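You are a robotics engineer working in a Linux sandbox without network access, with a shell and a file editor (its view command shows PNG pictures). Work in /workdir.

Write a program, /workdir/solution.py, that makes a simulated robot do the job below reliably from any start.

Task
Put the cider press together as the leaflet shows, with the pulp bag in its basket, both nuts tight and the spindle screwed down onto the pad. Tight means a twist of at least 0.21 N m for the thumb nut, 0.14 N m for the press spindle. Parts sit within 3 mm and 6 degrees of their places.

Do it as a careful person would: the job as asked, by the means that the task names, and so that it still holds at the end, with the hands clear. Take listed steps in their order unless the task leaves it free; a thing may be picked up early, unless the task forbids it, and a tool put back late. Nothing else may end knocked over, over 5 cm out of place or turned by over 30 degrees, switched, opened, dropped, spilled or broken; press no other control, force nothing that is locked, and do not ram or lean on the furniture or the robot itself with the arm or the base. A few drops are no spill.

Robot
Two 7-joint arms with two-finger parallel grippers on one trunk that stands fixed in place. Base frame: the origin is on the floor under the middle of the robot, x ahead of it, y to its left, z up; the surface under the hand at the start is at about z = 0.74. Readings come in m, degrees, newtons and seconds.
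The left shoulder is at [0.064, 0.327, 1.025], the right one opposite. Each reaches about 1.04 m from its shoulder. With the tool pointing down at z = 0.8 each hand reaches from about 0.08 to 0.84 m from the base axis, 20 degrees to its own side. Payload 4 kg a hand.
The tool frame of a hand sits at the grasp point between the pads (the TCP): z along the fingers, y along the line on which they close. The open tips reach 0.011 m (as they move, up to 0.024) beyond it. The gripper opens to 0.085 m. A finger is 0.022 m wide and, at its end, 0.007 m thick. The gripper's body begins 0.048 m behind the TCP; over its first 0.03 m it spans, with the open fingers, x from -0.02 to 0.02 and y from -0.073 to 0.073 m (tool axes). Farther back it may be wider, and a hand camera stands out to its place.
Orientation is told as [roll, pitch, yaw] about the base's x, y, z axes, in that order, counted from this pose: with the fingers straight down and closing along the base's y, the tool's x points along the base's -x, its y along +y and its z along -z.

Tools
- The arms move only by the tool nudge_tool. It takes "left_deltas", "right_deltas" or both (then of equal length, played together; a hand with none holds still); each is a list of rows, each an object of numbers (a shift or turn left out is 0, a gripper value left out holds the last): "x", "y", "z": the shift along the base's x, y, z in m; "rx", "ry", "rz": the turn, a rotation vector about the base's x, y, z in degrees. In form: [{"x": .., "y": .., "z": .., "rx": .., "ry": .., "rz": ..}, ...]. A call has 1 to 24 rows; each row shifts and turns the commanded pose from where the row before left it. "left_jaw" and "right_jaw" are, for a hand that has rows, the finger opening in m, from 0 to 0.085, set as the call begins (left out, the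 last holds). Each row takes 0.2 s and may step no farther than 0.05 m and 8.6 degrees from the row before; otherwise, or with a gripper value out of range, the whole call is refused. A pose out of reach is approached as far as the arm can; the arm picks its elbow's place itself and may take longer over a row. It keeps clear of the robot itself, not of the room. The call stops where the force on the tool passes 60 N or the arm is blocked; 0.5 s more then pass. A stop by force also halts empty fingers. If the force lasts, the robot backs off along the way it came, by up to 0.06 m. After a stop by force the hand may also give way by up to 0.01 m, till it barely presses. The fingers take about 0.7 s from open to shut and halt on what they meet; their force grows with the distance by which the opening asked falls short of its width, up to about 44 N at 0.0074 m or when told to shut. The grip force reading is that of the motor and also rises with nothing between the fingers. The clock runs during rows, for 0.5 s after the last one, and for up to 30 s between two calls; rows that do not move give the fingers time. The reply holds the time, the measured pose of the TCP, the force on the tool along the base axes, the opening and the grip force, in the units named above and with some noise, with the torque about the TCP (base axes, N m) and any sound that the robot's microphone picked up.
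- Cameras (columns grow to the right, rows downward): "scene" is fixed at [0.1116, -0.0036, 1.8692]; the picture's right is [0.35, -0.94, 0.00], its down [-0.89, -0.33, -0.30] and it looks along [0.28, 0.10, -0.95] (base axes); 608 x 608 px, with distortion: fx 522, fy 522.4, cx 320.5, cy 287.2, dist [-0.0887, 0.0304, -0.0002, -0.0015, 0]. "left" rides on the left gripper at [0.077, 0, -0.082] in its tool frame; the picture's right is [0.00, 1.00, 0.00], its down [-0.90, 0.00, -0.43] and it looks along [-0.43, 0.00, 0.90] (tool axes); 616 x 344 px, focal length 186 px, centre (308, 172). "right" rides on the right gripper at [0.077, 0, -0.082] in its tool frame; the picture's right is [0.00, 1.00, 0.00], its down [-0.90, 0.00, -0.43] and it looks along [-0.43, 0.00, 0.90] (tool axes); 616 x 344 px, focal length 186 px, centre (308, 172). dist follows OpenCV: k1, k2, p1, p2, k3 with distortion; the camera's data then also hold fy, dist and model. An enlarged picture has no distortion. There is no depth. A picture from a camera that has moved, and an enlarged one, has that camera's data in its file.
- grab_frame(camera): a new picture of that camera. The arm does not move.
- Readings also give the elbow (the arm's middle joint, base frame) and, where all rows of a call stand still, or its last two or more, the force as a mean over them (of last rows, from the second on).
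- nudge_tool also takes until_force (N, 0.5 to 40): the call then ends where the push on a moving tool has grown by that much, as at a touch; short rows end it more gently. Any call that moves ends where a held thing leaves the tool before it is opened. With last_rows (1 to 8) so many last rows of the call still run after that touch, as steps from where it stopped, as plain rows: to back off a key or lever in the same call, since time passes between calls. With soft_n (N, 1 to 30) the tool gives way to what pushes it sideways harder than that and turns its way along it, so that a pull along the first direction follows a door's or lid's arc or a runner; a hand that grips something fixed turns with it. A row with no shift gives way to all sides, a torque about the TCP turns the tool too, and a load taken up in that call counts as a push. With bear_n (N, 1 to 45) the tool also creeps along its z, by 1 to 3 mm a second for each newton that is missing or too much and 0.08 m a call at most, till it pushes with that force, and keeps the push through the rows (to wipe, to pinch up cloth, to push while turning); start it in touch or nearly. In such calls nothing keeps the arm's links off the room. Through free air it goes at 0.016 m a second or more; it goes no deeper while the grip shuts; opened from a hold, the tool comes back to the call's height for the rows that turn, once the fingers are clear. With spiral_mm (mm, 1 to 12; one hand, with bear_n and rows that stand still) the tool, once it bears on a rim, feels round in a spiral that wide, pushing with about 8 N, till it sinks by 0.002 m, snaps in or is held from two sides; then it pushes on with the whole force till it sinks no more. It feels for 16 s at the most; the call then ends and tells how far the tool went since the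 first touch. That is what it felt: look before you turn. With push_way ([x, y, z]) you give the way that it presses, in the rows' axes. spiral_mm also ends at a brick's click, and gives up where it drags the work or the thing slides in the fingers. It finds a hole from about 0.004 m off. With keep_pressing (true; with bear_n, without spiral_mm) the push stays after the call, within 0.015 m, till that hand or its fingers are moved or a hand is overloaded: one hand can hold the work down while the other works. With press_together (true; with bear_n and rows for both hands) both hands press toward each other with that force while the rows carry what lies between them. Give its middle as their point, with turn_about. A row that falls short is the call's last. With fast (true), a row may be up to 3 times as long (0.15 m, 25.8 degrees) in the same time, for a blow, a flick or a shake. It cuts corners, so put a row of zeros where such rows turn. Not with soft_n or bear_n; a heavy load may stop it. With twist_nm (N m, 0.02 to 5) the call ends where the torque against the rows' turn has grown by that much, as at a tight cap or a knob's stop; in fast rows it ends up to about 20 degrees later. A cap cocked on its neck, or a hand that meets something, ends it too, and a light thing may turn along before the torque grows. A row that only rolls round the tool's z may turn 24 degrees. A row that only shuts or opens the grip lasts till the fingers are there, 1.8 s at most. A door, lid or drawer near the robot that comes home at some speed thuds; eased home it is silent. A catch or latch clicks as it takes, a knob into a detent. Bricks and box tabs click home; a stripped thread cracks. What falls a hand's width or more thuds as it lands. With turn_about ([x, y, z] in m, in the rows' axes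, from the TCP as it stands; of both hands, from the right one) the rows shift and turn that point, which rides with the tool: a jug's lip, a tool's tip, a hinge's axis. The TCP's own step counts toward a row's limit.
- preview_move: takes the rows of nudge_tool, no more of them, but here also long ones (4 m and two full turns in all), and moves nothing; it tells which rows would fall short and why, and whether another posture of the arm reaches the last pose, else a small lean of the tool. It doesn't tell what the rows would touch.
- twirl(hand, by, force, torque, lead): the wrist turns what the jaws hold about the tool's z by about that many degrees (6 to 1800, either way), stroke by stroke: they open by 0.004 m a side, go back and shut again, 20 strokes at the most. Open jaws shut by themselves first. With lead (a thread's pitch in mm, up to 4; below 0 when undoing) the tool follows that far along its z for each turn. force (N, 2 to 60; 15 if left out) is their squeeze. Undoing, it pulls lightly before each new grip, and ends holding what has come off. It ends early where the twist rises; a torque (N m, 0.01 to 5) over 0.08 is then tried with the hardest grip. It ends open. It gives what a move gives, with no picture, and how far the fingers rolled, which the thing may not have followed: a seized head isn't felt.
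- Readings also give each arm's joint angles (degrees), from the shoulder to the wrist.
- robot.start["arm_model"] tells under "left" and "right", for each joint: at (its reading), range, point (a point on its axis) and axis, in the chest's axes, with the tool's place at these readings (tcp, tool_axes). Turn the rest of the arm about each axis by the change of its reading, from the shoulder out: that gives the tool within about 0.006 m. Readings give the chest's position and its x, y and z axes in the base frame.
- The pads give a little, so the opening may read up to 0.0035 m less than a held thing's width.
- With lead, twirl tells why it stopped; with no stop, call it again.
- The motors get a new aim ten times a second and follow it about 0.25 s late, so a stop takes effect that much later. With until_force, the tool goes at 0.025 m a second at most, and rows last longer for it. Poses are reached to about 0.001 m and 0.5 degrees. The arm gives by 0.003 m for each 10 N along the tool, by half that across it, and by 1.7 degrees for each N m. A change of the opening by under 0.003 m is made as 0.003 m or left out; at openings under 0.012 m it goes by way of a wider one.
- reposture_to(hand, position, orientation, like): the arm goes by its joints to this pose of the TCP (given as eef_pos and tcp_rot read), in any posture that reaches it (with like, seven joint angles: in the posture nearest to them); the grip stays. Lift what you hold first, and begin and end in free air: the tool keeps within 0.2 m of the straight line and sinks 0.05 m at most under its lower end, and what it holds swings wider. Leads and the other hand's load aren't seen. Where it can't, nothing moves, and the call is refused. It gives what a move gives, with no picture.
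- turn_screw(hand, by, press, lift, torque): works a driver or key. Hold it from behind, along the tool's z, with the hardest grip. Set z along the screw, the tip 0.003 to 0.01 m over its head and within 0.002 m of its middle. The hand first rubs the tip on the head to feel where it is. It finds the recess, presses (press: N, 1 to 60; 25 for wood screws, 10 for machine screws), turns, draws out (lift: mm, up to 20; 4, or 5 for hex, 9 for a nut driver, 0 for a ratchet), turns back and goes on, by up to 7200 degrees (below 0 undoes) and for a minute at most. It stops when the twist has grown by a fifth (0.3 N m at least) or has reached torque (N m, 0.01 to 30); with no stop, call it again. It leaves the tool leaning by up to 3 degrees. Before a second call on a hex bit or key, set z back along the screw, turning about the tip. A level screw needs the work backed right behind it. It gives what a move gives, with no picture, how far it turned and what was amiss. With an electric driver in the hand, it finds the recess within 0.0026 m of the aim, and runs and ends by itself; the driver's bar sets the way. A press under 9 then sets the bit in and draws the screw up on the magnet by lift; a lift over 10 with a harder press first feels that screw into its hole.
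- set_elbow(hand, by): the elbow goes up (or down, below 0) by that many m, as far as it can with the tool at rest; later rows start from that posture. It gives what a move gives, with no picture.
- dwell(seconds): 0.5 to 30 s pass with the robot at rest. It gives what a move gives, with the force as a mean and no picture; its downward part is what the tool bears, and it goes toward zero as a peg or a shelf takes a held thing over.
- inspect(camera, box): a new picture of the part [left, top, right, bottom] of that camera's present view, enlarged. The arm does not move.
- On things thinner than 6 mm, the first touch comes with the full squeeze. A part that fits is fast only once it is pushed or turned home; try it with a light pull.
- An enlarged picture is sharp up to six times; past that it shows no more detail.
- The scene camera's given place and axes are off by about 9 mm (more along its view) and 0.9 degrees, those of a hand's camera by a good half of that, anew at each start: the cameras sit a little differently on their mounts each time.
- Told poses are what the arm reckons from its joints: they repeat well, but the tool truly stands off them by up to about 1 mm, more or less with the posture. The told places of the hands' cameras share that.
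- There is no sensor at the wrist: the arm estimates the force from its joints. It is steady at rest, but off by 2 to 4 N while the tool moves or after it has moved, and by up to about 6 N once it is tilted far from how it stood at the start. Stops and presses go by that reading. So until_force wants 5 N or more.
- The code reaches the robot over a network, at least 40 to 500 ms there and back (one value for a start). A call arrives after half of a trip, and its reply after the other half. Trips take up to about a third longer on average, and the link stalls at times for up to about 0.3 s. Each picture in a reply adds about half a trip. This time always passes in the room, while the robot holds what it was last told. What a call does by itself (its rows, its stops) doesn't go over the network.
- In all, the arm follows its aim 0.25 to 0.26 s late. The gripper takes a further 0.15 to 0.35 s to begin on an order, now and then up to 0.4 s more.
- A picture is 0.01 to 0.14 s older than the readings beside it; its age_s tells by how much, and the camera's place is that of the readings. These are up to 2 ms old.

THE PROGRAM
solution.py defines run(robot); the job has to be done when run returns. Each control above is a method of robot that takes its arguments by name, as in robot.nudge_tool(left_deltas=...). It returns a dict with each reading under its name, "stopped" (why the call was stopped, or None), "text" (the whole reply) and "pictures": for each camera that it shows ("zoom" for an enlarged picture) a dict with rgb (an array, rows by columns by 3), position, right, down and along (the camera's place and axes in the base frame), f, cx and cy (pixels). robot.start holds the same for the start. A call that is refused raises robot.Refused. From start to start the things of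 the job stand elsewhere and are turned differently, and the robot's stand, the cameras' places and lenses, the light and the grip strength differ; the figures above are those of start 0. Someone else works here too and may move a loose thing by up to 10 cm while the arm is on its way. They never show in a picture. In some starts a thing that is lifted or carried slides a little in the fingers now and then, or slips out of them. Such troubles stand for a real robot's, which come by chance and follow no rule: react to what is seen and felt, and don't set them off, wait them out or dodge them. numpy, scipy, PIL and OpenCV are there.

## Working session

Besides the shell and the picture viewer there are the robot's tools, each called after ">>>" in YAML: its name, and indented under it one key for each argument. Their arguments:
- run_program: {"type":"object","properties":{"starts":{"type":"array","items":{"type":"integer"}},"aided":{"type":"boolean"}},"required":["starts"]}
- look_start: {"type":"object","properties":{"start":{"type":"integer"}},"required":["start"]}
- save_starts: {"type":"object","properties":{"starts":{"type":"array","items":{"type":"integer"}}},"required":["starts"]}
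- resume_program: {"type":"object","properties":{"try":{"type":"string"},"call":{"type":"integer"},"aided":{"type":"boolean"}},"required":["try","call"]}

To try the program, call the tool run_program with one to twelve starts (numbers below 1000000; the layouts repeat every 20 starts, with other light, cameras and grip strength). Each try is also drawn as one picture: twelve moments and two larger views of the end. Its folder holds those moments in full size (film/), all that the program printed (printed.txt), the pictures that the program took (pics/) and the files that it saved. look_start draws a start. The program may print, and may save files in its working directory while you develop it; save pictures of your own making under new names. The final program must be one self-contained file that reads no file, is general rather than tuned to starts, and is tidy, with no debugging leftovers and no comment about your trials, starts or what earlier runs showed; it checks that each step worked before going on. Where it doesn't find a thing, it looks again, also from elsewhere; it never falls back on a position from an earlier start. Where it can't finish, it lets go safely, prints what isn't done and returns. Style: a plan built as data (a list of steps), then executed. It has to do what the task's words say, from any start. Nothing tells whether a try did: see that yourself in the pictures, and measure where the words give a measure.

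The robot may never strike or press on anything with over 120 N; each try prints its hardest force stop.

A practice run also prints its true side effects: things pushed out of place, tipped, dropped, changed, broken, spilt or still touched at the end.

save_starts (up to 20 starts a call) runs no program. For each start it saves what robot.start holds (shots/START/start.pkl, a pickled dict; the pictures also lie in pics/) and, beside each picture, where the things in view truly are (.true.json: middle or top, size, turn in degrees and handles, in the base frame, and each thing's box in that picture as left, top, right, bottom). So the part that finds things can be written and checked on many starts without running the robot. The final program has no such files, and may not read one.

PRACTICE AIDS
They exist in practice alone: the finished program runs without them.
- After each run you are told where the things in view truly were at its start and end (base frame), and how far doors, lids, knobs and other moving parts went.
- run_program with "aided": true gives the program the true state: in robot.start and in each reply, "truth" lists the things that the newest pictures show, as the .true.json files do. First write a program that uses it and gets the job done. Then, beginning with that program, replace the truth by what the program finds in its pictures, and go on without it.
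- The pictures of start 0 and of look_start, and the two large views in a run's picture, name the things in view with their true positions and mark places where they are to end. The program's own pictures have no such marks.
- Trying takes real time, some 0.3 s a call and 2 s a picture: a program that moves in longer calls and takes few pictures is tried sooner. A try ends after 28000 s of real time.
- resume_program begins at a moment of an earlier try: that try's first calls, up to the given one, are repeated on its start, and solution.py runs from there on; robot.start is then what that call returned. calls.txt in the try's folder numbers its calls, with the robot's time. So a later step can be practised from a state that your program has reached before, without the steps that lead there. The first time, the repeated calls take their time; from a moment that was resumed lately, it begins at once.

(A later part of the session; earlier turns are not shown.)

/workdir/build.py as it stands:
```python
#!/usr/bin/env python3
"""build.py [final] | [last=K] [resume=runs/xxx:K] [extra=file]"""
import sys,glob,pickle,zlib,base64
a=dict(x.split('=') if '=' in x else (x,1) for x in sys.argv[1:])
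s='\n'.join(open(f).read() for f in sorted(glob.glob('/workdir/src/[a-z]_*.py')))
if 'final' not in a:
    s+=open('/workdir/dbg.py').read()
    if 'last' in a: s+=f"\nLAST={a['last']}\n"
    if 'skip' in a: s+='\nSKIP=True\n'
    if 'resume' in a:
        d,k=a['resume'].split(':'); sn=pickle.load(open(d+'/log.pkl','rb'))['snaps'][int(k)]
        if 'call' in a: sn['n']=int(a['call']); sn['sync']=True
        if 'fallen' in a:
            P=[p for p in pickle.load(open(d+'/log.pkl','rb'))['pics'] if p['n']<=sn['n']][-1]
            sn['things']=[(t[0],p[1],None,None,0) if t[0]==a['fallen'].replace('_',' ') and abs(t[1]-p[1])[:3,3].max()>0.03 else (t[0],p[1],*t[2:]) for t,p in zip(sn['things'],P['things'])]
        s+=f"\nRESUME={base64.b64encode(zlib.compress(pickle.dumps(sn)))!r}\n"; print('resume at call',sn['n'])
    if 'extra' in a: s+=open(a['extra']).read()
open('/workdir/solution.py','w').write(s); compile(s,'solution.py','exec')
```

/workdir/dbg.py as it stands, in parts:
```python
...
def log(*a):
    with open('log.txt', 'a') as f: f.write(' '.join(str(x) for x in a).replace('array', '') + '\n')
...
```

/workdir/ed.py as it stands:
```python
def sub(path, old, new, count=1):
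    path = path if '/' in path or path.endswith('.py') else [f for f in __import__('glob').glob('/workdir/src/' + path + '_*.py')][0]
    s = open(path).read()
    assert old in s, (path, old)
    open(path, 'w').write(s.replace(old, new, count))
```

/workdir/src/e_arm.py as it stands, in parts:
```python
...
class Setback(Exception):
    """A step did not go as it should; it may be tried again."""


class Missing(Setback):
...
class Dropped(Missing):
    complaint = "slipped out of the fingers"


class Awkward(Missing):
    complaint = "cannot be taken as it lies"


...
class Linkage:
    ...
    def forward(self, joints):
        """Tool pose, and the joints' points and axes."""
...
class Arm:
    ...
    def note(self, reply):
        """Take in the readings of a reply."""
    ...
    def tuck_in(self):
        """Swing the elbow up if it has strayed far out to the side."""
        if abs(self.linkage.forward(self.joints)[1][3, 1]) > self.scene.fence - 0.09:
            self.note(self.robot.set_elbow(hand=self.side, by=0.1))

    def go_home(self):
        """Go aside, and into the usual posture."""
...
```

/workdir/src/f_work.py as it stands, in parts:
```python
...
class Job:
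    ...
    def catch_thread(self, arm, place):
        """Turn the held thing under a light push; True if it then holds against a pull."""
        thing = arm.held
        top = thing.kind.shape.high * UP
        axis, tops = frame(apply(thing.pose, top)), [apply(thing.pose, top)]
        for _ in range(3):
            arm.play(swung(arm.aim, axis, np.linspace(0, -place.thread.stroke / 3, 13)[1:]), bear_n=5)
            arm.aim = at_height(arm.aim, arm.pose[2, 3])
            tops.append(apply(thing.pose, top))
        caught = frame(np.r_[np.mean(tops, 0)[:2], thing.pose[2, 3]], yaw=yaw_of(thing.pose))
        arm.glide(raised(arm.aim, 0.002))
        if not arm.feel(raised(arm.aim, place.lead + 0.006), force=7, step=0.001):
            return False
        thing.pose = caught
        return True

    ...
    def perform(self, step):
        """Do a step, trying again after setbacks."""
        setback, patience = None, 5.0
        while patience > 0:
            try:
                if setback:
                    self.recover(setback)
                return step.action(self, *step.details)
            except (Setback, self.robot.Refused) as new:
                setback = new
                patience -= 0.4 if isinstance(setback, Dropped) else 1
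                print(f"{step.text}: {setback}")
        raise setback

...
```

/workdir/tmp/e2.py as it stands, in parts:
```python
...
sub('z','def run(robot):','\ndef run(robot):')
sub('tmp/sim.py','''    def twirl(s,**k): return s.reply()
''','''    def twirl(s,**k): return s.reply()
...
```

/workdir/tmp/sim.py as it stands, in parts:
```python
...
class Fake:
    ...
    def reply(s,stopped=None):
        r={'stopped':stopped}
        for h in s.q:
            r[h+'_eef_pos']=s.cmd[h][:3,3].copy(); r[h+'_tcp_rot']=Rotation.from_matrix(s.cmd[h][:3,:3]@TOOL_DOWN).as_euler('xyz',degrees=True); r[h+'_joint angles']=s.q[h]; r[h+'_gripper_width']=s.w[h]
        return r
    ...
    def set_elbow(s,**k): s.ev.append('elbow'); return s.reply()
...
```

```bash
cd /workdir && grep -v "^   " runs/036_start126/log.txt | cut -c1-190 | sed -n 1,90p | grep -v inspec | cut -c1-175; ./py build.py skip last=9 resume=runs/035_start128:8 call=377 fallen=stave
```

```text
STEP 2 stand stave 1 in its pocket after call 111 cpu 1
CHOOSE stave left (0, 0, 78) yaw 72 lean 16 ('stage', ([0.32, 0.09, 0.74]), 0) 0.2s
#112 nudge_ l deltas=24r[-2.2,-6.4,1.1,-2.4,14.1,-190.2] jaw=0.085 t=251.9 p=[544.8 33.8 908.8] e=[-0.9 -1.6 0.1][-0.2 0.1 0.2] F=[1 2 -1] Tz=-0.09 w=85.3 q=[32 57 -23 48 33 9
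#114 nudge_ l deltas=14r[25.6,43.2,0.0,-0.0,0.0,110.0] jaw=0.085 t=255.4 p=[569.8 77.6 907.5] e=[-1.5 -1. -1.2][-0. -0.1 0.2] F=[-2 2 -2] Tz=-0.02 w=85.3 q=[11 57 -19 47 -2 94
#116 nudge_ l deltas=12r[-21.5,-37.5,1.1,19.9,-9.6,80.0] jaw=0.085 t=258.5 p=[548.7 40.4 908.9] e=[-1. -0.7 -0.9][0.1 -0.3 0.3] F=[-2 0 0] Tz=0.0 w=85.3 q=[33 41 5 72 -3 67 -1
LOCATE stave [ 0.1  2.3 -1.6  0.7  0.1 -5.8] true-est [-0.4  0.  -0.5] yaw 0.9 tilt 46 c [0.543, 0.066, 0.774] 15.6s
PRINT stand stave 1 in its pocket: the stave cannot be taken as it lies
#118 nudge_ l deltas=1r[0.0,0.0,0.0,0.0,0.0,0.0] t=277.9 p=[548.8 40.7 909.3] e=[0.1 0.3 0.4][-0. 0.1 -0.1] F=[-2 0 0] Tz=0.0 w=85.3 q=[33 41 4 72 -3 67 -133]
#119 nudge_ r deltas=1r[0.0,0.0,0.0,0.0,0.0,0.0] t=278.6 p=[420.3 -448.6 1079.4] e=[0. 0. 0.][0. 0. 0.] F=[0 2 0] Tz=0.15 w=85.3 q=[-47 13 -37 89 8 82 100]
#120 nudge_ l deltas=24r[-4.8,18.6,134.7,0.2,0.0,-190.4] jaw=0.085 t=284.0 p=[544.1 60.1 1043.8] e=[0.2 1.1 0.2][-0.1 -0.2 -0.3] F=[0 1 -1] Tz=-0.12 w=85.3 q=[11 40 -41 58 25 
#122 nudge_ l deltas=14r[5.9,9.9,-0.0,0.0,-0.0,110.0] jaw=0.085 t=287.5 p=[548.7 69.5 1044.3] e=[-1.1 0.6 0.7][-0. 0. -0.1] F=[-1 0 -1] Tz=-0.18 w=85.3 q=[21 36 -15 58 9 87 -5
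#124 nudge_ l deltas=11r[-21.9,58.0,-7.3,-10.0,4.8,80.0] jaw=0.085 t=290.4 p=[527.4 128.4 1035.6] e=[-0.5 1.6 -0.7][0.3 0.2 -0.1] F=[-2 -1 -1] Tz=0.04 w=85.3 q=[16 23 -2 80 -1
SEEK stave [0.555 0.097 0.745] 159 47 true-est [-0.4  0.3 -2.8] yaw -1.3 tilt 46 c [0.543, 0.066, 0.774]
CHOOSE stave left (0, 0, 78) yaw -111 lean 13 ('stage', ([0.343 , 0.1298, 0.7445]), 90) 2.8s
#126 nudge_ l deltas=24r[17.9,-91.6,-127.6,-1.2,7.1,-190.0] jaw=0.085 t=313.9 p=[543.8 36.7 909.2] e=[-1.9 1.5 0.5][-0. 0. -0.3] F=[-1 2 -1] Tz=-0.18 w=85.3 q=[30 57 -28 49 37
#128 nudge_ l deltas=14r[25.6,43.1,0.0,0.0,-0.0,110.0] jaw=0.085 t=317.4 p=[569.3 79.8 909.4] e=[-2. 1.5 0.7][0. 0.1 -0.3] F=[-2 2 -3] Tz=0.1 w=85.3 q=[10 58 -24 46 2 94 -50]
#130 nudge_ l deltas=12r[-21.6,-37.5,1.1,19.9,-9.6,80.0] jaw=0.085 t=320.5 p=[547.4 42.2 909.8] e=[-2.4 1.3 0.1][0.1 0.1 -0.2] F=[0 1 0] Tz=-0.04 w=85.3 q=[30 41 0 72 0 67 -13
LOCATE stave [-0.2  1.9 -1.5  0.5  0.3 -1.5] true-est [-0.3  0.2 -0.6] yaw 0.9 tilt 46 c [0.543, 0.066, 0.774] 15.8s
PRINT stand stave 1 in its pocket: the stave cannot be taken as it lies
#132 nudge_ l deltas=1r[0.0,0.0,0.0,0.0,0.0,0.0] t=344.0 p=[547.4 42.3 910. ] e=[0. 0.1 0.2][0. -0. -0.1] F=[-1 1 0] Tz=-0.03 w=85.3 q=[30 41 0 72 0 67 -134]
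#133 nudge_ r deltas=1r[0.0,0.0,0.0,0.0,0.0,0.0] t=344.8 p=[420.3 -448.6 1079.4] e=[0. 0. 0.][0. 0. 0.] F=[-1 1 0] Tz=0.0 w=85.3 q=[-47 13 -37 89 8 82 100]
#134 nudge_ l deltas=21r[-15.7,-1.9,44.4,-5.3,12.9,-164.1] jaw=0.0 t=349.6 p=[533.1 40.3 954.8] e=[1.4 -0. 0.6][0.1 0.1 0.1] F=[0 1 -2] Tz=-0.04 w=0.0 q=[26 56 -32 42 31 106 1
#135 nudge_ l deltas=24r[0.0,0.0,-70.4,0.0,0.0,0.0] until_force=6 t=355.0 p=[532.1 40.4 884.3] e=[0.4 0.1 0.5][0.1 0.1 0.1] F=[1 1 0] Tz=-0.06 w=0.0 q=[25 59 -31 50 31 96 11]
#136 nudge_ l deltas=18r[0.0,0.0,-52.8,0.0,0.0,0.0] until_force=6 t=359.2 p=[533.1 40.3 832.9] e=[1.4 -0. 1.9][0.1 0.1 0.1] F=[0 0 -2] Tz=0.06 w=0.0 q=[25 62 -30 53 32 90 9]
#137 nudge_ l deltas=15r[60.0,0.0,0.0,0.0,0.0,0.0] bear_n=5 push_way=[0, 0, -1] t=362.7 p=[592.8 40.6 793.3] e=[1.1 0.3 -37.7][0.1 0.1 0.1] F=[0 2 0] Tz=0.0 w=0.0 q=[26 72 -28
#138 nudge_ l deltas=4r[0.0,0.0,47.7,0.0,0.0,0.0] t=364.1 p=[592.4 40.4 840.4] e=[-0.4 -0.2 -0.6][-0.1 -0.1 -0.1] F=[-1 2 -1] Tz=0.0 w=0.0 q=[27 70 -27 32 32 101 19]
#139 nudge_ l deltas=7r[-48.9,18.3,202.7,-19.0,-5.9,-25.8] jaw=0.085 t=366.8 p=[543.8 58.4 1043.8] e=[-0.1 -0.5 0.1][0. -0.1 -0.1] F=[-2 1 0] Tz=-0.02 w=85.3 q=[11 40 -43 57 2
#141 nudge_ l deltas=14r[5.9,9.9,0.0,-0.0,0.0,110.0] jaw=0.085 t=370.3 p=[549.4 68.1 1043.6] e=[-0.3 -0.6 -0.1][0.1 -0. -0. ] F=[-1 1 0] Tz=-0.05 w=85.3 q=[20 36 -18 58 11 88 
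#143 nudge_ l deltas=11r[-21.9,58.0,-7.3,-10.0,4.8,80.0] jaw=0.085 t=373.4 p=[527.7 127. 1035.8] e=[-0.1 0.3 -0.6][-0.2 0.1 0.3] F=[-1 -1 -2] Tz=-0.14 w=85.3 q=[14 24 -5 80 -9
SEEK stave [0.554 0.034 0.744] 169 90 true-est [ 0.3  0.2 -0.5] yaw -0.2 tilt 90 c [0.563, 0.079, 0.744]
CHOOSE stave left (0, 0, 78) yaw 79 lean 0 ('stage', ([0.32  , 0.136 , 0.7445]), 90) 0.4s
#145 nudge_ l deltas=24r[34.8,4.7,-128.4,2.5,-13.8,-187.9] jaw=0.085 t=396.1 p=[561.4 131.3 907.7] e=[-1.2 -0.1 -0.3][-0.3 -0. -0. ] F=[-3 1 2] Tz=-0.02 w=85.3 q=[-12 45 -50 8
#146 nudge_ l deltas=2r[1.4,0.2,-38.7,-1.0,-0.0,-7.8] jaw=0.085 t=397.1 p=[562.5 131.2 868.6] e=[-1.6 -0.3 -0.6][0.1 -0. -0.3] F=[-2 1 -1] Tz=0.12 w=85.3 q=[-12 49 -50 85 30 5
#148 nudge_ l deltas=17r[1.1,-51.9,10.7,12.2,16.5,110.0] jaw=0.085 t=401.9 p=[564.3 79.4 880.2] e=[-0.9 -0.2 0.3][0.1 -0.2 -0.1] F=[-3 2 1] Tz=0.01 w=85.3 q=[13 51 -20 62 7 77
#150 nudge_ l deltas=14r[5.5,-53.0,-10.7,18.9,-11.5,80.0] jaw=0.085 t=405.4 p=[569.2 26.2 868.9] e=[-1.5 -0.5 -0.3][0.2 0.3 -0. ] F=[0 0 -1] Tz=-0.05 w=85.3 q=[37 54 4 55 6 80
LOCATE stave [-0.3  0.   0.3  0.  -0.2 -0. ] true-est [-0.2 -0.  -0.5] yaw -0.0 tilt 90 c [0.563, 0.079, 0.744] 18.6s
#152 nudge_ l deltas=24r[-1.2,77.0,75.9,-0.8,6.8,-183.6] jaw=0.041 t=429.7 p=[566.7 102.6 944.9] e=[-2.7 -1.1 -0.2][-0. -0.2 -0.1] F=[-2 2 1] Tz=-0.21 w=41.5 q=[1 45 -45 71 30
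#153 nudge_ l deltas=4r[-0.1,6.7,-26.8,1.0,-0.0,-16.0] jaw=0.041 t=431.1 p=[566.4 108.8 917.7] e=[-2.9 -1.6 -0.6][0.1 -0. 0.1] F=[-2 0 -1] Tz=-0.09 w=41.5 q=[0 47 -47 74 34 73
#154 nudge_ l deltas=1r[0.0,0.0,0.0,0.0,0.0,0.0] jaw=0.041 t=431.9 p=[566.8 108.6 918.4] e=[-2.5 -1.8 0.1][0.1 -0.1 0.1] F=[-2 0 -1] Tz=-0.08 w=41.5 q=[0 47 -47 74 34 73 53]
#155 nudge_ l deltas=24r[0.0,0.0,-117.9,0.0,0.0,0.0] until_force=8 t=437.2 p=[567. 109.1 800.8] e=[-2.3 -1.3 0.4][0.1 -0.1 0.1] F=[-1 1 -1] Tz=-0.15 w=41.5 q=[1 56 -43 81 41 5
#156 nudge_ l deltas=4r[0.0,0.0,-19.7,0.0,0.0,0.0] until_force=8 t=438.6 p=[566.7 109.2 781. ] e=[-2.6 -1.2 0.2][0.1 -0. 0.1] F=[0 2 0] Tz=-0.03 w=41.5 q=[2 57 -42 82 42 57 48
#157 nudge_ l deltas=5r[0.0,0.0,-16.0,0.0,0.0,0.0] until_force=8 t=440.1 p=[567. 108.8 764.8] e=[-2.3 -1.6 0. ][0.1 -0.1 0.1] F=[-1 1 -1] Tz=-0.03 w=41.5 q=[2 58 -41 82 43 55 
#158 nudge_ l deltas=1r[1.9,1.3,-0.0,-0.1,0.1,-0.1] t=440.9 p=[568.8 110.2 764.9] e=[-2.4 -1.5 0.1][0. -0.2 0.1] F=[-2 1 -2] Tz=-0.16 w=41.5 q=[2 58 -41 82 42 56 47]
#159 nudge_ l deltas=1r[0.4,0.2,-0.1,0.0,0.1,-0.1] t=441.6 p=[568.6 110.1 764.9] e=[-3. -1.8 0.3][0.1 -0.3 0.2] F=[-2 1 -2] Tz=-0.17 w=41.5 q=[2 58 -41 82 42 56 47]
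#160 nudge_ l deltas=1r[0.6,0.3,-0.1,-0.1,0.1,-0.1] t=442.8 p=[570.5 111.1 765.2] e=[-1.7 -1. 0.7][-0.4 -0.2 -0.3] F=[-1 0 0] Tz=-0.14 w=41.5 q=[2 59 -41 82 42 56 48]
#161 nudge_ l deltas=1r[-0.9,-0.5,-0.3,0.4,-0.1,0.3] t=443.5 p=[568.8 110.3 765. ] e=[-2.4 -1.3 0.8][-0. 0.2 -0.1] F=[-2 0 0] Tz=-0.12 w=41.5 q=[2 59 -41 81 42 56 48]
#162 nudge_ l deltas=1r[0.0,0.0,0.0,0.0,0.0,0.0] jaw=0.0 t=445.3 p=[568.9 110.3 764.7] e=[-2.3 -1.3 0.5][-0. 0.2 -0.1] F=[-1 1 0] Tz=-0.11 w=32.8 q=[2 59 -41 81 42 56 48]
#163 nudge_ l deltas=11r[0.0,0.0,155.0,0.0,0.0,0.0] t=448.4 p=[568.6 109.9 920.2] e=[-2.6 -1.7 1. ][-0. 0.2 -0.1] F=[-3 0 -1] Tz=-0.19 w=33.3 q=[0 48 -47 72 34 75 54]
#164 nudge_ l deltas=24r[-227.7,-37.1,-134.5,-0.0,-0.0,183.0] t=453.8 p=[341.2 73.9 785.5] e=[0.3 1.1 -0.2][-0.1 0.1 0.1] F=[0 -1 -2] Tz=-0.17 w=32.8 q=[41 34 -2 119 2 27 -126
#165 nudge_ l deltas=1r[-9.9,-1.6,0.0,0.0,-0.0,8.0] t=454.6 p=[331. 72.1 784.8] e=[0. 0.9 -0.9][-0.1 0.3 -0.1] F=[0 -1 0] Tz=-0.15 w=32.8 q=[44 33 0 120 -1 26 -132]
#167 nudge_ l deltas=1r[-10.9,-13.0,-6.0,0.0,0.0,-0.0] t=455.4 p=[319.9 58.8 778.6] e=[-0.1 0.6 -1.1][-0.1 0.3 -0.1] F=[-1 0 -1] Tz=-0.16 w=32.8 q=[46 34 0 120 0 25 -136]
HOLD 0.1s [-0.   0.6 -0.7 -0.  -0.  -0. ] true-est [-1.3 -0.4 -6.2] yaw 71.6 tilt 99 c [0.319, 0.09, 0.753] PRIOR true-est [-0.6 -0.4 -5.5] yaw 71.6
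LINEUP [ 0.  -0.6  0.7  0.   0.   0. ] 0.2s
#169 nudge_ l deltas=1r[-0.6,0.0,0.0,0.0,0.0,-0.0] t=456.4 p=[319.7 58.8 778.9] e=[0.3 0.6 -0.8][-0.2 0.4 -0.1] F=[-2 0 -1] Tz=-0.14 w=32.8 q=[46 34 0 120 0 25 -136]
#170 nudge_ l deltas=3r[0.0,0.0,-10.7,0.0,0.0,0.0] until_force=8 t=457.5 p=[319.7 58.2 770.4] e=[0.3 -0. 1.4][0.2 0.4 -0.1] F=[0 -1 5] Tz=-0.02 w=32.8 q=[46 36 0 120 0 24 -136
#171 nudge_ l deltas=1r[-0.2,0.0,-1.2,-0.2,-0.3,0.1] t=458.3 p=[319.5 57.8 769. ] e=[0.3 -0.4 1.2][0.6 0.3 -0.1] F=[-1 -1 5] Tz=-0.09 w=32.8 q=[47 36 1 120 0 24 -136]
#172 nudge_ l deltas=5r[0.0,0.0,-11.0,0.0,0.0,0.0] until_force=10 t=459.9 p=[319.8 58.7 764.3] e=[0.6 0.5 7.5][0.3 0.2 -0.1] F=[-3 0 1] Tz=-0.16 w=32.8 q=[47 36 1 121 0 22 -13
LOWER True [0.4 0.5 0.3]
#173 nudge_ l deltas=1r[0.0,0.0,0.0,0.0,0.0,0.0] jaw=0.041 t=461.1 p=[319.7 58.8 764.2] e=[-0.1 0.1 -0.1][0. 0. 0.] F=[-3 0 1] Tz=-0.17 w=41.5 q=[47 36 1 121 0 22 -136]
#174 nudge_ l deltas=3r[0.0,0.0,43.0,0.0,0.0,0.0] t=462.3 p=[319.6 58.8 807.6] e=[-0.2 0.1 0.3][-0.1 -0.1 0. ] F=[0 0 -1] Tz=-0.23 w=41.5 q=[47 30 1 119 -1 30 -136]
#175 nudge_ l deltas=23r[100.2,391.3,272.7,0.3,-0.1,-180.0] t=467.4 p=[420.3 450.3 1080.7] e=[0.3 0.3 0.7][-0.1 -0.1 0.2] F=[-2 0 -2] Tz=-0.09 w=41.5 q=[-36 10 -21 89 4 81 105
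CHOOSE stave left (0, 0, 70) yaw -90 lean 45 ('stage', ([0.36, 0.13, 0.74]), 0) 0.2s
#176 nudge_ l deltas=14r[-96.3,-334.0,-202.6,0.0,0.0,-7.3] jaw=0.085 t=471.0 p=[323.8 115.3 877.3] e=[0. -0.7 -0.2][0.4 -0.2 0. ] F=[-2 -1 -1] Tz=-0.05 w=85.3 q=[12 23 -35 120
#178 nudge_ l deltas=14r[-28.3,-31.1,0.0,0.0,0.0,110.0] jaw=0.085 t=474.5 p=[295.5 84.7 877.7] e=[0. -0.2 0.2][-0.2 0.3 0.2] F=[-1 2 -1] Tz=-0.12 w=85.3 q=[40 19 -7 120 3 41 -
#180 nudge_ l deltas=11r[24.9,8.2,2.4,-8.8,6.7,80.0] jaw=0.085 t=477.4 p=[321.6 92.4 880.4] e=[1.2 -0.7 0.5][-0.2 -0.2 0.3] F=[-2 0 -1] Tz=-0.02 w=85.3 q=[39 16 6 126 -22 33 -
LOCATE stave [  -0.6    0.    92.5   -0.  -179.9   -0. ] true-est [-0.8 -0.  -0.5] yaw -0.0 tilt 90 c [0.319, 0.09, 0.744] 20.0s
CHOOSE stave left (0, 0, 46) yaw 90 lean 0 ('stage', ([0.32  , 0.136 , 0.7445]), 90) 3.1s
#182 nudge_ l deltas=24r[6.9,19.7,-2.2,-0.0,-6.8,-185.5] jaw=0.085 t=505.8 p=[328.1 111.5 877.5] e=[0.8 -1.3 -0.1][0.1 0.1 0.1] F=[1 0 -1] Tz=-0.1 w=85.3 q=[15 23 -32 118 18 4
#183 nudge_ l deltas=2r[0.6,1.6,-0.2,-0.9,0.2,-15.5] jaw=0.085 t=506.8 p=[328.6 113. 876.8] e=[0.8 -1.4 -0.7][0.3 0.1 0.2] F=[-1 2 -1] Tz=-0.13 w=85.3 q=[10 24 -38 118 22 44 4
resume at call 377
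```

>>> resume_program:
  try: "035_start128"
  call: 377
  aided: true

```text
start 128: the program ran to its end; ended at 1236 s after 131 calls; force stops 0; side effects: none; picture: runs/037_start128/film.png
truly, at the start (base frame, m): press base middle [0.479, 0.064, 0.831], turned 15.0 degrees; pocket ring middle [0.428, 0.301, 0.752], turned 13.0 degrees; stave middle [0.619, 0.455, 0.792], turned -86.0 degrees; stave middle [0.624, 0.389, 0.792], turned -86.0 degrees; stave middle [0.628, 0.323, 0.792], turned -86.0 degrees; stave middle [0.633, 0.258, 0.792], turned -86.0 degrees; stave middle [0.664, 0.458, 0.792], turned -86.0 degrees; stave middle [0.669, 0.392, 0.792], turned -86.0 degrees; stave middle [0.673, 0.326, 0.792], turned -86.0 degrees; stave middle [0.678, 0.261, 0.792], turned -86.0 degrees; top hoop middle [0.463, -0.181, 0.75], turned -168.0 degrees; pulp bag middle [0.422, 0.469, 0.784], turned 135.0 degrees; pressing plate middle [0.441, -0.379, 0.755], turned -173.0 degrees; pressure pad middle [0.556, -0.405, 0.748], turned -140.0 degrees; cross beam middle [0.643, -0.22, 0.748], turned -85.0 degrees; thumb nut middle [0.68, 0.081, 0.747], turned -119.0 degrees
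truly, at the end (base frame, m): press base middle [0.479, 0.064, 0.831], turned 15.0 degrees; pocket ring middle [0.476, 0.075, 0.788], turned -76.0 degrees; stave middle [0.432, 0.043, 0.826], turned 126.0 degrees; stave middle [0.444, 0.119, 0.826], turned 36.0 degrees; stave middle [0.52, 0.107, 0.826], turned 126.0 degrees; stave middle [0.508, 0.032, 0.826], turned -144.0 degrees; stave middle [0.664, 0.458, 0.792], turned -86.0 degrees; stave middle [0.423, 0.084, 0.826], turned -99.0 degrees; stave middle [0.484, 0.129, 0.826], turned -9.0 degrees; stave middle [0.53, 0.067, 0.826], turned -99.0 degrees; top hoop middle [0.463, -0.181, 0.75], turned -168.0 degrees; pulp bag middle [0.422, 0.469, 0.784], turned 135.0 degrees; pressing plate middle [0.441, -0.379, 0.755], turned -173.0 degrees; pressure pad middle [0.556, -0.405, 0.748], turned -140.0 degrees; cross beam middle [0.643, -0.22, 0.748], turned -85.0 degrees; thumb nut middle [0.68, 0.081, 0.747], turned -119.0 degrees
stand stave 7 in its pocket: the stave cannot be taken as it lies
stand stave 7 in its pocket: the stave cannot be taken as it lies
stand stave 7 in its pocket: the stave cannot be taken as it lies
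stand stave 7 in its pocket: the stave cannot be taken as it lies
The press is put together.
```

```bash
cd /workdir && grep -E "^(SEEK|PRINT|CHOOSE|LOCATE)|bear_n|until_force=6" runs/037_start128/log.txt | cut -c1-215; ./py build.py skip last=16 resume=runs/035_start123:15 call=619 fallen=thumb_nut
```

```text
CHOOSE stave left (0, 0, 92) yaw 116 lean 0 final 0.1s
LOCATE stave [  6.8  17.4 -89.6 -76.2  57.1 -59. ] true-est [0.  1.1 1.3] yaw 60.5 tilt 90 c [0.539, 0.129, 0.795] 18.0s
PRINT stand stave 7 in its pocket: the stave cannot be taken as it lies
SEEK stave [0.569 0.093 0.793] 137 89 true-est [0.4 1.7 2.4] yaw 83.8 tilt 90 c [0.539, 0.129, 0.795]
PRINT stand stave 7 in its pocket: the stave cannot be taken as it lies
SEEK stave [0.569 0.093 0.793] -45 90 true-est [0.4 1.6 2.4] yaw 85.9 tilt 90 c [0.539, 0.129, 0.795]
PRINT stand stave 7 in its pocket: the stave cannot be taken as it lies
#404 nudge_ l deltas=24r[0.0,0.0,-70.4,0.0,0.0,0.0] until_force=6 t=969.3 p=[539.6 134.7 839.8] e=[0.7 -0. 0.8][0.1 -0. -0.1] F=[-3 0 1] Tz=0.76 w=0.0 q=[-4 44 -5 99 -51 50 -52]
#405 nudge_ l deltas=7r[0.0,0.0,-20.5,0.0,0.0,0.0] until_force=6 t=971.6 p=[539.9 135. 823.1] e=[1. 0.3 4.6][0.1 -0. -0.1] F=[-2 1 2] Tz=0.55 w=0.0 q=[-4 46 -6 99 -52 49 -50] STOP=stopped in row 7 (left hand): felt
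#406 nudge_ l deltas=15r[14.6,57.7,0.0,-0.1,0.0,0.1] bear_n=5 push_way=[0, 0, -1] t=975.2 p=[554.4 191.8 810.6] e=[-0.1 -0.9 -12.5][-0. 0.2 0.3] F=[-2 0 0] Tz=0.65 w=0.0 q=[-10 49 -4 96 -49 53 -47]
SEEK stave [0.519 0.203 0.744] 59 90 true-est [ 0.6  1.  -0.5] yaw -0.2 tilt 90 c [0.559, 0.18, 0.744]
PRINT stand stave 7 in its pocket: the stave cannot be taken as it lies
#417 nudge_ l deltas=12r[0.0,0.0,-34.0,-0.0,-0.0,0.0] until_force=6 t=1025.1 p=[557.9 179.3 771.3] e=[-0.4 0.3 2.3][0.2 -0. -0.3] F=[-1 0 4] Tz=0.37 w=0.0 q=[23 47 10 91 -11 43 -98]
#418 nudge_ l deltas=16r[-30.0,52.0,0.0,0.0,-0.0,0.0] bear_n=5 push_way=[0, 0, -1] t=1028.9 p=[528.1 229.4 771.5] e=[-0.2 -1.5 2.5][0.1 -0.1 -0.3] F=[-1 -2 5] Tz=0.22 w=0.0 q=[18 43 10 100 -11 38 -92]
SEEK stave [0.492 0.248 0.744] 59 90 true-est [ 0.3  0.9 -0.5] yaw -0.2 tilt 90 c [0.532, 0.225, 0.744]
CHOOSE stave left (0, 0, 46) yaw 149 lean 0 ('stage', ([0.46  , 0.356 , 0.7445]), 90) 0.4s
LOCATE stave [-0.   0.  -0.2  0.  -0.1 -0. ] true-est [ 0.5  0.8 -0.5] yaw -0.2 tilt 90 c [0.532, 0.225, 0.744] 20.1s
CHOOSE stave left (0, 0, 70) yaw -90 lean 38 ('stage', ([0.46, 0.31, 0.74]), 0) 0.2s
LOCATE stave [-0.2  0.  -0.6  0.  -0.1 -0. ] true-est [-0.1  0.3 -0.5] yaw 0.4 tilt 90 c [0.46, 0.31, 0.744] 21.9s
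CHOOSE stave left (0, 0, 92) yaw 135 lean 1 final 0.0s
LOCATE stave [-0.7 -1.3  0.6  0.6  0.2 -0.6] true-est [0.  0.4 0. ] yaw -0.1 tilt 0 c [0.459, 0.31, 0.786] 16.7s
PRINT The press is put together.
resume at call 619
```

>>> resume_program:
  try: "035_start123"
  call: 619
  aided: true

```text
start 123: the program ran to its end; ended at 2057 s after 208 calls; force stops 0; side effects: none; picture: runs/038_start123/film.png
truly, at the start (base frame, m): press base middle [0.389, 0.109, 0.831], turned -171.0 degrees; pocket ring middle [0.295, 0.325, 0.752], turned -100.0 degrees; stave middle [0.474, 0.563, 0.792], turned -98.0 degrees; stave middle [0.465, 0.498, 0.792], turned -98.0 degrees; stave middle [0.456, 0.432, 0.792], turned -98.0 degrees; stave middle [0.447, 0.367, 0.792], turned -98.0 degrees; stave middle [0.519, 0.557, 0.792], turned -98.0 degrees; stave middle [0.509, 0.492, 0.792], turned -98.0 degrees; stave middle [0.5, 0.426, 0.792], turned -98.0 degrees; stave middle [0.491, 0.361, 0.792], turned -98.0 degrees; top hoop middle [0.338, -0.134, 0.75], turned -169.0 degrees; pulp bag middle [0.334, 0.503, 0.784], turned 76.0 degrees; pressing plate middle [0.405, -0.36, 0.755], turned 90.0 degrees; pressure pad middle [0.491, -0.1, 0.748], turned -90.0 degrees; cross beam middle [0.571, -0.188, 0.748], turned 82.0 degrees; thumb nut middle [0.624, 0.016, 0.747], turned 57.0 degrees
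truly, at the end (base frame, m): press base middle [0.389, 0.109, 0.831], turned -171.0 degrees; pocket ring middle [0.391, 0.097, 0.788], turned -171.0 degrees; stave middle [0.378, 0.044, 0.826], turned -14.0 degrees; stave middle [0.339, 0.11, 0.826], turned 76.0 degrees; stave middle [0.404, 0.149, 0.826], turned -14.0 degrees; stave middle [0.437, 0.124, 0.826], turned -59.0 degrees; stave middle [0.419, 0.05, 0.826], turned -149.0 degrees; stave middle [0.345, 0.068, 0.826], turned 121.0 degrees; stave middle [0.364, 0.143, 0.826], turned 32.0 degrees; stave middle [0.443, 0.084, 0.826], turned -104.0 degrees; top hoop middle [0.392, 0.096, 0.864], turned -172.0 degrees; pulp bag middle [0.391, 0.097, 0.826], turned 9.0 degrees; pressing plate middle [0.391, 0.097, 0.863], turned 147.0 degrees; pressure pad middle [0.391, 0.097, 0.88], turned -66.0 degrees; cross beam middle [0.391, 0.097, 0.904], turned 9.0 degrees; thumb nut middle [0.508, 0.115, 0.926], turned 48.0 degrees
start the first thumb nut on its thread: the thumb nut cannot be taken as it lies
start the first thumb nut on its thread: the thumb nut cannot be taken as it lies
start the first thumb nut on its thread: the thumb nut cannot be taken as it lies
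start the first thumb nut on its thread: the thumb nut cannot be taken as it lies
start the first thumb nut on its thread: the thumb nut slipped out of the fingers
The press is put together.
```

```bash
cd /workdir && grep -E "^(SEEK|PRINT|CHOOSE|LOCATE)|bear_n=5 push|until_force=6" runs/038_start123/log.txt | cut -c1-215
```

```text
CHOOSE thumb nut left (0, 0, 14) yaw 129 lean 0 final 0.1s
LOCATE thumb nut [ -15.4   15.7 -165.2   23.5 -114.5 -114.5] true-est [-1.3 -1.5 -1.3] yaw -0.2 tilt 90 c [0.516, 0.088, 0.753] 13.7s
PRINT start the first thumb nut on its thread: the thumb nut cannot be taken as it lies
SEEK thumb nut [0.517 0.079 0.754] -176 90 true-est [-0.4  2.3 -1.3] yaw -0.4 tilt 90 c [0.516, 0.088, 0.753]
PRINT start the first thumb nut on its thread: the thumb nut cannot be taken as it lies
SEEK thumb nut [0.516 0.079 0.754] -179 90 true-est [-0.3  2.3 -1.3] yaw 0.2 tilt 90 c [0.516, 0.088, 0.753]
PRINT start the first thumb nut on its thread: the thumb nut cannot be taken as it lies
#647 nudge_ l deltas=24r[0.0,0.0,-71.7,0.0,0.0,0.0] until_force=6 t=1546.0 p=[522.5 79.7 883.3] e=[-1.4 -1.3 0.8][-0.3 -0.3 -0.1] F=[0 -1 -1] Tz=0.2 w=0.0 q=[29 47 -17 71 28 79 39]
#648 nudge_ l deltas=24r[0.0,0.0,-71.7,0.0,0.0,0.0] until_force=6 t=1551.5 p=[522.3 79.2 811.4] e=[-1.6 -1.8 0.6][-0.4 -0.3 -0.1] F=[2 -2 -2] Tz=0.31 w=0.0 q=[29 53 -17 75 30 71 34]
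#649 nudge_ l deltas=10r[0.0,0.0,-29.9,0.0,0.0,0.0] until_force=6 t=1554.0 p=[522.5 79.3 791.2] e=[-1.4 -1.7 10.2][-0.4 -0.3 -0.1] F=[-1 -2 0] Tz=0.16 w=0.0 q=[29 54 -17 75 31 68 34] STOP=stopped in row 9 (left hand
#650 nudge_ l deltas=15r[31.4,-50.3,0.0,0.4,0.3,0.1] bear_n=5 push_way=[0, 0, -1] t=1557.7 p=[553.9 29.2 766.5] e=[0. 0.2 -24.7][0.3 0.5 -0.1] F=[-4 2 5] Tz=0.13 w=0.0 q=[33 64 -16 58 30 76 36]
SEEK thumb nut [0.516 0.097 0.754] 2 90 true-est [-0.3 -1.7 -1.3] yaw -0.3 tilt 90 c [0.516, 0.088, 0.753]
PRINT start the first thumb nut on its thread: the thumb nut cannot be taken as it lies
#663 nudge_ r deltas=24r[0.0,0.0,-72.0,0.0,0.0,0.0] until_force=6 t=1618.4 p=[511.8 75.9 877.5] e=[-0.9 -0.4 -1. ][0. 0.2 0.1] F=[1 0 3] Tz=0.17 w=0.0 q=[25 52 4 70 -46 72 -62]
#664 nudge_ r deltas=24r[0.0,0.0,-72.0,0.0,0.0,0.0] until_force=6 t=1623.9 p=[512. 76.3 805.8] e=[-0.7 -0. -0.7][0.1 0.2 0.1] F=[1 0 3] Tz=0.17 w=0.0 q=[25 59 4 71 -48 66 -56]
#665 nudge_ r deltas=6r[0.0,0.0,-18.0,0.0,0.0,0.0] until_force=6 t=1626.1 p=[511.9 76.4 792.5] e=[-0.8 0.1 4. ][0. 0.2 0.1] F=[1 -1 4] Tz=0.03 w=0.0 q=[25 60 4 72 -48 65 -55] STOP=stopped in row 6 (right hand): felt
#666 nudge_ r deltas=16r[30.8,-52.0,0.0,-0.0,-0.2,-0.1] bear_n=5 push_way=[0, 0, -1] t=1630.0 p=[543.1 22.7 782.2] e=[0.4 -1.7 -10.3][0.1 -0. -0.3] F=[1 0 2] Tz=0.07 w=0.0 q=[19 62 4 69 -47 69 -52]
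SEEK thumb nut [0.518 0.072 0.74 ] 0 0 true-est [-2.  16.5  6. ] yaw 0.0 tilt 89 c [0.516, 0.088, 0.753]
CHOOSE thumb nut left (0, 0, 14) yaw 135 lean 16 ('stage', ([ 0.34, -0.11,  0.74]), 0) 0.8s
LOCATE thumb nut [  0.4   0.1  14.    0.  180.    0. ] true-est [-2.5 16.4  6. ] yaw 0.0 tilt 89 c [0.516, 0.088, 0.753] 17.3s
CHOOSE thumb nut left (0, 0, 9.1) yaw 120 lean 30 ('stage', ([ 0.34 , -0.11 ,  0.754]), 0) 3.2s
LOCATE thumb nut [ 0.1 -0.3  0.   0.   0.   0.7] true-est [-2.4 16.7  6. ] yaw -0.3 tilt 89 c [0.516, 0.088, 0.753] 17.5s
CHOOSE thumb nut right (0, 0, 9.1) yaw -75 lean 52 ('stage', ([ 0.4235, -0.1239,  0.7543]), 90) 0.8s
LOCATE thumb nut [ 1.3 -2.  -0.   0.   0.   0. ] true-est [ 0.8  0.6 -0.7] yaw 0.2 tilt 180 c [0.339, -0.111, 0.747] 20.1s
CHOOSE thumb nut right (0, 0, 9.1) yaw -120 lean 0 ('stage', ([ 0.42  , -0.123 ,  0.7543]), 90) 1.5s
LOCATE thumb nut [-1.   0.  -1.4  0.  -2.2 -0. ] true-est [ 1.   0.7 -1.3] yaw 0.3 tilt 90 c [0.421, -0.128, 0.753] 18.1s
CHOOSE thumb nut right (0, 0, 9.1) yaw 90 lean 38 ('stage', ([ 0.42, -0.13,  0.74]), 0) 0.2s
LOCATE thumb nut [ 0.1  0.  -0.4  0.   0.1  0. ] true-est [ 0.7  0.2 -1.3] yaw 0.1 tilt 90 c [0.421, -0.13, 0.753] 15.2s
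PRINT start the first thumb nut on its thread: the thumb nut slipped out of the fingers
SEEK thumb nut [ 0.425 -0.098  0.74 ] 0 0 true-est [0.5 0.7 0. ] yaw 0.0 tilt 0 c [0.425, -0.097, 0.747]
CHOOSE thumb nut right (0, 0, 14) yaw -120 lean 0 final 0.1s
LOCATE thumb nut [0.2 0.1 0.  0.  0.  4.4] true-est [0.3 0.6 0. ] yaw -0.4 tilt 0 c [0.425, -0.097, 0.747] 15.5s
PRINT The press is put together.
```

```bash
cd /workdir && cat > tmp/x1.py <<'EOF'

def extra(job):
    arm = job.arms[0]
    def show(): log('ELBOW', arm.linkage.forward(arm.joints)[1][3].round(3), arm.reply['left_elbow'], arm.joints.round())
    show(); arm.tuck_in(); show(); log(arm.reply['text'][-300:]); arm.tuck_in(); show(); arm.go_home(); show()
EOF
./py build.py last=17 resume=runs/035_start124:17 call=624 extra=tmp/x1.py
```

```text
resume at call 624
```

>>> resume_program:
  try: "035_start124"
  call: 624
  aided: true

```text
start 124: the program ran to its end; ended at 1358 s after 7 calls; force stops 0; side effects: cp nut is still touched; picture: runs/039_start124/film.png
truly, at the start (base frame, m): press base middle [0.397, -0.035, 0.831], turned 179.0 degrees; pocket ring middle [0.341, 0.22, 0.752], turned -82.0 degrees; stave middle [0.475, 0.375, 0.792], turned -91.0 degrees; stave middle [0.474, 0.309, 0.792], turned -91.0 degrees; stave middle [0.474, 0.243, 0.792], turned -91.0 degrees; stave middle [0.473, 0.177, 0.792], turned -91.0 degrees; stave middle [0.52, 0.375, 0.792], turned -91.0 degrees; stave middle [0.519, 0.309, 0.792], turned -91.0 degrees; stave middle [0.519, 0.243, 0.792], turned -91.0 degrees; stave middle [0.518, 0.177, 0.792], turned -91.0 degrees; top hoop middle [0.388, -0.29, 0.75], turned 79.0 degrees; pulp bag middle [0.333, 0.401, 0.784],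 turned -51.0 degrees; pressing plate middle [0.338, -0.518, 0.755], turned -56.0 degrees; pressure pad middle [0.639, -0.162, 0.748], turned 69.0 degrees; cross beam middle [0.529, -0.312, 0.748], turned -81.0 degrees; thumb nut middle [0.62, -0.306, 0.747], turned -24.0 degrees
truly, at the end (base frame, m): press base middle [0.397, -0.035, 0.831], turned 179.0 degrees; pocket ring middle [0.396, -0.047, 0.788], turned -92.0 degrees; stave middle [0.415, -0.097, 0.826], turned -159.0 degrees; stave middle [0.346, -0.066, 0.826], turned -69.0 degrees; stave middle [0.377, 0.004, 0.826], turned -159.0 degrees; stave middle [0.446, -0.028, 0.826], turned -69.0 degrees; stave middle [0.445, -0.069, 0.826], turned -114.0 degrees; stave middle [0.374, -0.096, 0.826], turned -24.0 degrees; stave middle [0.346, -0.025, 0.826], turned -114.0 degrees; stave middle [0.418, 0.002, 0.826], turned -24.0 degrees; top hoop middle [0.395, -0.047, 0.864], turned 134.0 degrees; pulp bag middle [0.396, -0.046, 0.826], turned -113.0 degrees; pressing plate middle [0.397, -0.046, 0.863], turned 17.0 degrees; pressure pad middle [0.397, -0.046, 0.88], turned 82.0 degrees; cross beam middle [0.397, -0.046, 0.904], turned 179.0 degrees; thumb nut middle [0.515, -0.049, 0.919], turned 93.0 degrees
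The press is put together.
```

```bash
cd /workdir && cut -c1-260 runs/039_start124/log.txt
```

```text
ELBOW [0.292 0.677 1.078] [0.2931, 0.6771, 1.0768] [122. -84. 108. 126.  45.  38.  69.]
#625 set_el l by=0.1 t=1339.6 p=[341.9 162.4 794.8] e=[0.3 -0.1 -0.2][0.1 -0. -0. ] F=[-1 -4 0] Tz=0.17 w=28.0 q=[128 -70 123 126 13 29 102]
ELBOW [0.312 0.632 1.174] [0.3129, 0.6322, 1.1728] [128. -70. 123. 126.  13.  29. 102.]

right_wrist_torque: [-0.33, 0.01, 0.13]
right_gripper_width: 0.0852
right_gripper_force: 0.1
right_joint angles: [-35.8, 10.6, -20.9, 89.3, 3.9, 80.9, 104.4]
right_elbow: [0.1171, -0.3781, 1.4391]
chest position: [-0.0001, 0.0, 1.0249]
chest axes: [[1.0, 0.0, 0.0], [0.0, 1.0, 0.0], [0.0, 0.0, 1.0]]
#626 set_el l by=0.1 t=1342.5 p=[341.8 162.4 794.9] e=[0.2 -0.1 -0.1][0. 0. 0.] F=[0 -5 0] Tz=0.06 w=28.0 q=[144 -55 151 126 -37 37 154]
ELBOW [0.347 0.516 1.271] [0.347, 0.516, 1.271] [144. -55. 151. 126. -37.  37. 154.]
#627 nudge_ l deltas=14r[78.4,287.5,285.0,51.5,-6.8,15.1] t=1346.3 p=[420.2 449.4 1080.7] e=[0.2 -0.6 0.7][-0.1 0.1 -0.2] F=[3 0 -1] Tz=0.14 w=28.0 q=[129 -11 144 90 6 81 105]
#628 repost l t=1349.4 p=[415.2 452. 1131.6] e=[-4.8 2. 51.6][2.4 -7.2 0.1] F=[0 2 -1] Tz=-0.02 w=28.0 q=[85 -7 97 90 8 82 102]
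#629 repost l t=1352.2 p=[416.1 445.1 1142.6] e=[0.9 -6.9 11. ][5.2 -0.2 -0.1] F=[-1 0 0] Tz=0.16 w=28.0 q=[55 0 69 90 6 81 105]
#630 repost l t=1355.5 p=[421.5 444.9 1110.2] e=[5.4 -0.2 -32.4][0.1 4.7 0. ] F=[2 2 -1] Tz=0.06 w=28.0 q=[5 5 19 90 5 81 104]
#631 repost l t=1358.2 p=[419.9 450. 1079.6] e=[-1.6 5.1 -30.6][-7.6 2.8 0.6] F=[1 0 0] Tz=0.18 w=28.0 q=[-38 11 -24 89 4 81 104]
ELBOW [0.117 0.382 1.439] [0.1171, 0.382, 1.4382] [-38.  11. -24.  89.   4.  81. 104.]
PRINT The press is put together.
```

```bash
cd /workdir && cat > tmp/e3.py <<'EOF'
from ed import sub
sub('e','''        if abs(self.linkage.forward(self.joints)[1][3, 1]) > self.scene.fence - 0.09:
            self.note(self.robot.set_elbow(hand=self.side, by=0.1))
''','''        for _ in range(3):
            if abs(self.reply[self.side + "_elbow"][1]) > self.scene.fence - 0.08:
                self.note(self.robot.set_elbow(hand=self.side, by=0.07))
''')
sub('f','patience -= 0.4 if isinstance(setback, Dropped) else 1','patience -= setback.cost')
sub('e','''    """A step did not go as it should; it may be tried again."""
''','''    """A step did not go as it should; it may be tried again."""
    cost = 1.0                          # how much of a step's patience it uses up
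''')
sub('e','''    complaint = "slipped out of the fingers"''','''    complaint, cost = "slipped out of the fingers", 0.4''')
sub('e','''    complaint = "cannot be taken as it lies"''','''    complaint, cost = "cannot be taken as it lies", 0.6''')
sub('tmp/sim.py',"r[h+'_gripper_width']=s.w[h]","r[h+'_gripper_width']=s.w[h]; r[h+'_elbow']=s.A[h].linkage.forward(s.q[h])[1][3]")
EOF
./py tmp/e3.py; ./py build.py skip last=20 resume=runs/035_start127:19 call=831 fallen=spindle
```

```text
resume at call 831
```

>>> resume_program:
  try: "035_start127"
  call: 831
  aided: true

```text
start 127: the program ran to its end; ended at 2383 s after 171 calls; force stops 0; side effects: none; picture: runs/040_start127/film.png
truly, at the start (base frame, m): press base middle [0.471, -0.012, 0.831], turned 19.0 degrees; pocket ring middle [0.372, 0.247, 0.752], turned -122.0 degrees; stave middle [0.529, 0.424, 0.792], turned -92.0 degrees; stave middle [0.527, 0.358, 0.792], turned -92.0 degrees; stave middle [0.525, 0.292, 0.792], turned -92.0 degrees; stave middle [0.523, 0.226, 0.792], turned -92.0 degrees; stave middle [0.574, 0.423, 0.792], turned -92.0 degrees; stave middle [0.572, 0.357, 0.792], turned -92.0 degrees; stave middle [0.57, 0.291, 0.792], turned -92.0 degrees; stave middle [0.568, 0.225, 0.792], turned -92.0 degrees; top hoop middle [0.359, -0.309, 0.75], turned 1.0 degrees; pulp bag middle [0.407, 0.46, 0.784], turned -45.0 degrees; pressing plate middle [0.321, -0.473, 0.755], turned 18.0 degrees; pressure pad middle [0.473, -0.345, 0.748], turned 175.0 degrees; cross beam middle [0.627, -0.332, 0.748], turned 44.0 degrees; thumb nut middle [0.44, -0.504, 0.747], turned -144.0 degrees
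truly, at the end (base frame, m): press base middle [0.471, -0.012, 0.831], turned 19.0 degrees; pocket ring middle [0.468, -0.002, 0.788], turned -116.0 degrees; stave middle [0.503, -0.043, 0.826], turned -138.0 degrees; stave middle [0.427, -0.038, 0.826], turned -49.0 degrees; stave middle [0.432, 0.038, 0.826], turned -139.0 degrees; stave middle [0.508, 0.033, 0.826], turned -48.0 degrees; stave middle [0.521, -0.006, 0.826], turned 87.0 degrees; stave middle [0.465, -0.057, 0.826], turned 176.0 degrees; stave middle [0.414, 0.001, 0.826], turned -93.0 degrees; stave middle [0.471, 0.051, 0.826], turned -4.0 degrees; top hoop middle [0.466, -0.003, 0.865], turned 20.0 degrees; pulp bag middle [0.467, -0.001, 0.826], turned -101.0 degrees; pressing plate middle [0.468, -0.002, 0.863], turned 81.0 degrees; pressure pad middle [0.469, -0.003, 0.88], turned -151.0 degrees; cross beam middle [0.468, -0.002, 0.904], turned 19.0 degrees; thumb nut middle [0.356, -0.04, 0.919], turned 15.0 degrees
start the spindle on its thread: the spindle cannot be taken as it lies
start the spindle on its thread: the spindle cannot be taken as it lies
start the spindle on its thread: the spindle cannot be taken as it lies
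start the spindle on its thread: the spindle cannot be taken as it lies
start the spindle on its thread: the spindle cannot be taken as it lies
start the spindle on its thread: the spindle cannot be taken as it lies
The press is put together.
```

```bash
cd /workdir && grep -E "^(SEEK|PRINT|CHOOSE|LOCATE)|bear_n=5 push|until_force=6.*STOP" runs/040_start127/log.txt | cut -c1-215
```

```text
CHOOSE spindle left (0, 0, 85) yaw 47 lean 0 final 0.1s
LOCATE spindle [ -31.2  -17.7 -142.3  -23.8   25.1   -3.8]  18.0s
PRINT start the spindle on its thread: the spindle cannot be taken as it lies
SEEK spindle [0.536 0.109 0.743] 19 33 
PRINT start the spindle on its thread: the spindle cannot be taken as it lies
#851 nudge_ l deltas=15r[42.4,42.4,0.0,0.0,0.0,-0.0] bear_n=5 push_way=[0, 0, -1] t=1921.5 p=[553.6 129.2 835.6] e=[-0.4 -0.7 -5.4][0.3 -0.1 -0.1] F=[-4 -2 2] Tz=0.32 w=0.0 q=[3 45 4 97 -56 55 -49]
SEEK spindle [0.537 0.106 0.742] 19 32 
PRINT start the spindle on its thread: the spindle cannot be taken as it lies
#863 nudge_ l deltas=24r[0.0,0.0,-69.8,0.0,0.0,0.0] until_force=6 t=1973.9 p=[513.5 87. 844. ] e=[-1.2 0.5 3.9][-0.3 -0.3 -0. ] F=[-1 0 5] Tz=0.14 w=0.0 q=[-20 64 -55 81 10 61 97] STOP=stopped in row 24 (left hand):
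#864 nudge_ l deltas=16r[43.6,41.9,0.0,0.3,0.3,0.0] bear_n=5 push_way=[0, 0, -1] t=1977.8 p=[556.2 129.4 835.8] e=[-0.9 0.5 -8.2][0.1 -0.1 -0.1] F=[-1 -2 3] Tz=0.05 w=0.0 q=[-20 68 -54 71 11 69 101]
SEEK spindle [0.536 0.11  0.744] 20 35 
PRINT start the spindle on its thread: the spindle cannot be taken as it lies
#876 nudge_ l deltas=1r[0.0,0.0,-2.9,0.0,0.0,0.0] until_force=6 t=2026.7 p=[508.5 86.1 843.5] e=[-0.1 -0.3 4.2][0.3 -0.3 0. ] F=[0 -1 4] Tz=-0.15 w=0.0 q=[-17 42 -41 123 33 -6 17] STOP=stopped in row 1 (left hand): 
#877 nudge_ l deltas=16r[42.6,42.7,0.0,-0.3,0.3,-0.0] bear_n=5 push_way=[0, 0, -1] t=2030.6 p=[551. 129.7 834.8] e=[-0.1 0.9 -8.7][0.1 -0. -0.2] F=[-2 -2 2] Tz=0.17 w=0.0 q=[-29 50 -50 116 38 4 22]
SEEK spindle [0.535 0.109 0.742] 20 33 
PRINT start the spindle on its thread: the spindle cannot be taken as it lies
#890 nudge_ l deltas=15r[42.4,42.4,0.0,0.0,0.0,0.0] bear_n=5 push_way=[0, 0, -1] t=2083.5 p=[587.2 118. 832.1] e=[-0.7 -0.9 -12.1][0.2 0.1 -0.2] F=[0 -2 1] Tz=0.05 w=0.0 q=[9 40 -9 95 -16 32 -122]
SEEK spindle [0.538 0.11  0.744] 7 35 
PRINT start the spindle on its thread: the spindle cannot be taken as it lies
#904 nudge_ l deltas=15r[42.4,42.4,0.0,0.0,-0.0,0.0] bear_n=5 push_way=[0, 0, -1] t=2139.6 p=[596.9 116.7 833.3] e=[-0.3 0.3 -7.1][0.3 -0.2 -0.4] F=[-2 -1 2] Tz=0.01 w=0.0 q=[-13 53 -26 86 -28 46 -72]
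SEEK spindle [0.511 0.133 0.743] -49 65 
CHOOSE spindle left (-28, 0, 75) yaw -153 lean 43 ('stage', ([0.3434, 0.2111, 0.7456]), 84) 2.6s
LOCATE spindle [ 1.9  5.5  0.   3.7 -1.4  0.7]  18.9s
CHOOSE spindle left (0, 0, 35) yaw 150 lean 38 ('stage', ([0.6189, 0.3223, 0.746 ]), 0) 0.3s
LOCATE spindle [ 3.3  0.1 -1.1  0.  -0.4  3.1]  23.6s
CHOOSE spindle left (0, 0, 85) yaw 163 lean 0 final 0.1s
LOCATE spindle [-0.6  0.2 -0.  -0.  -0.   0.2]  1.3s
PRINT The press is put together.
```

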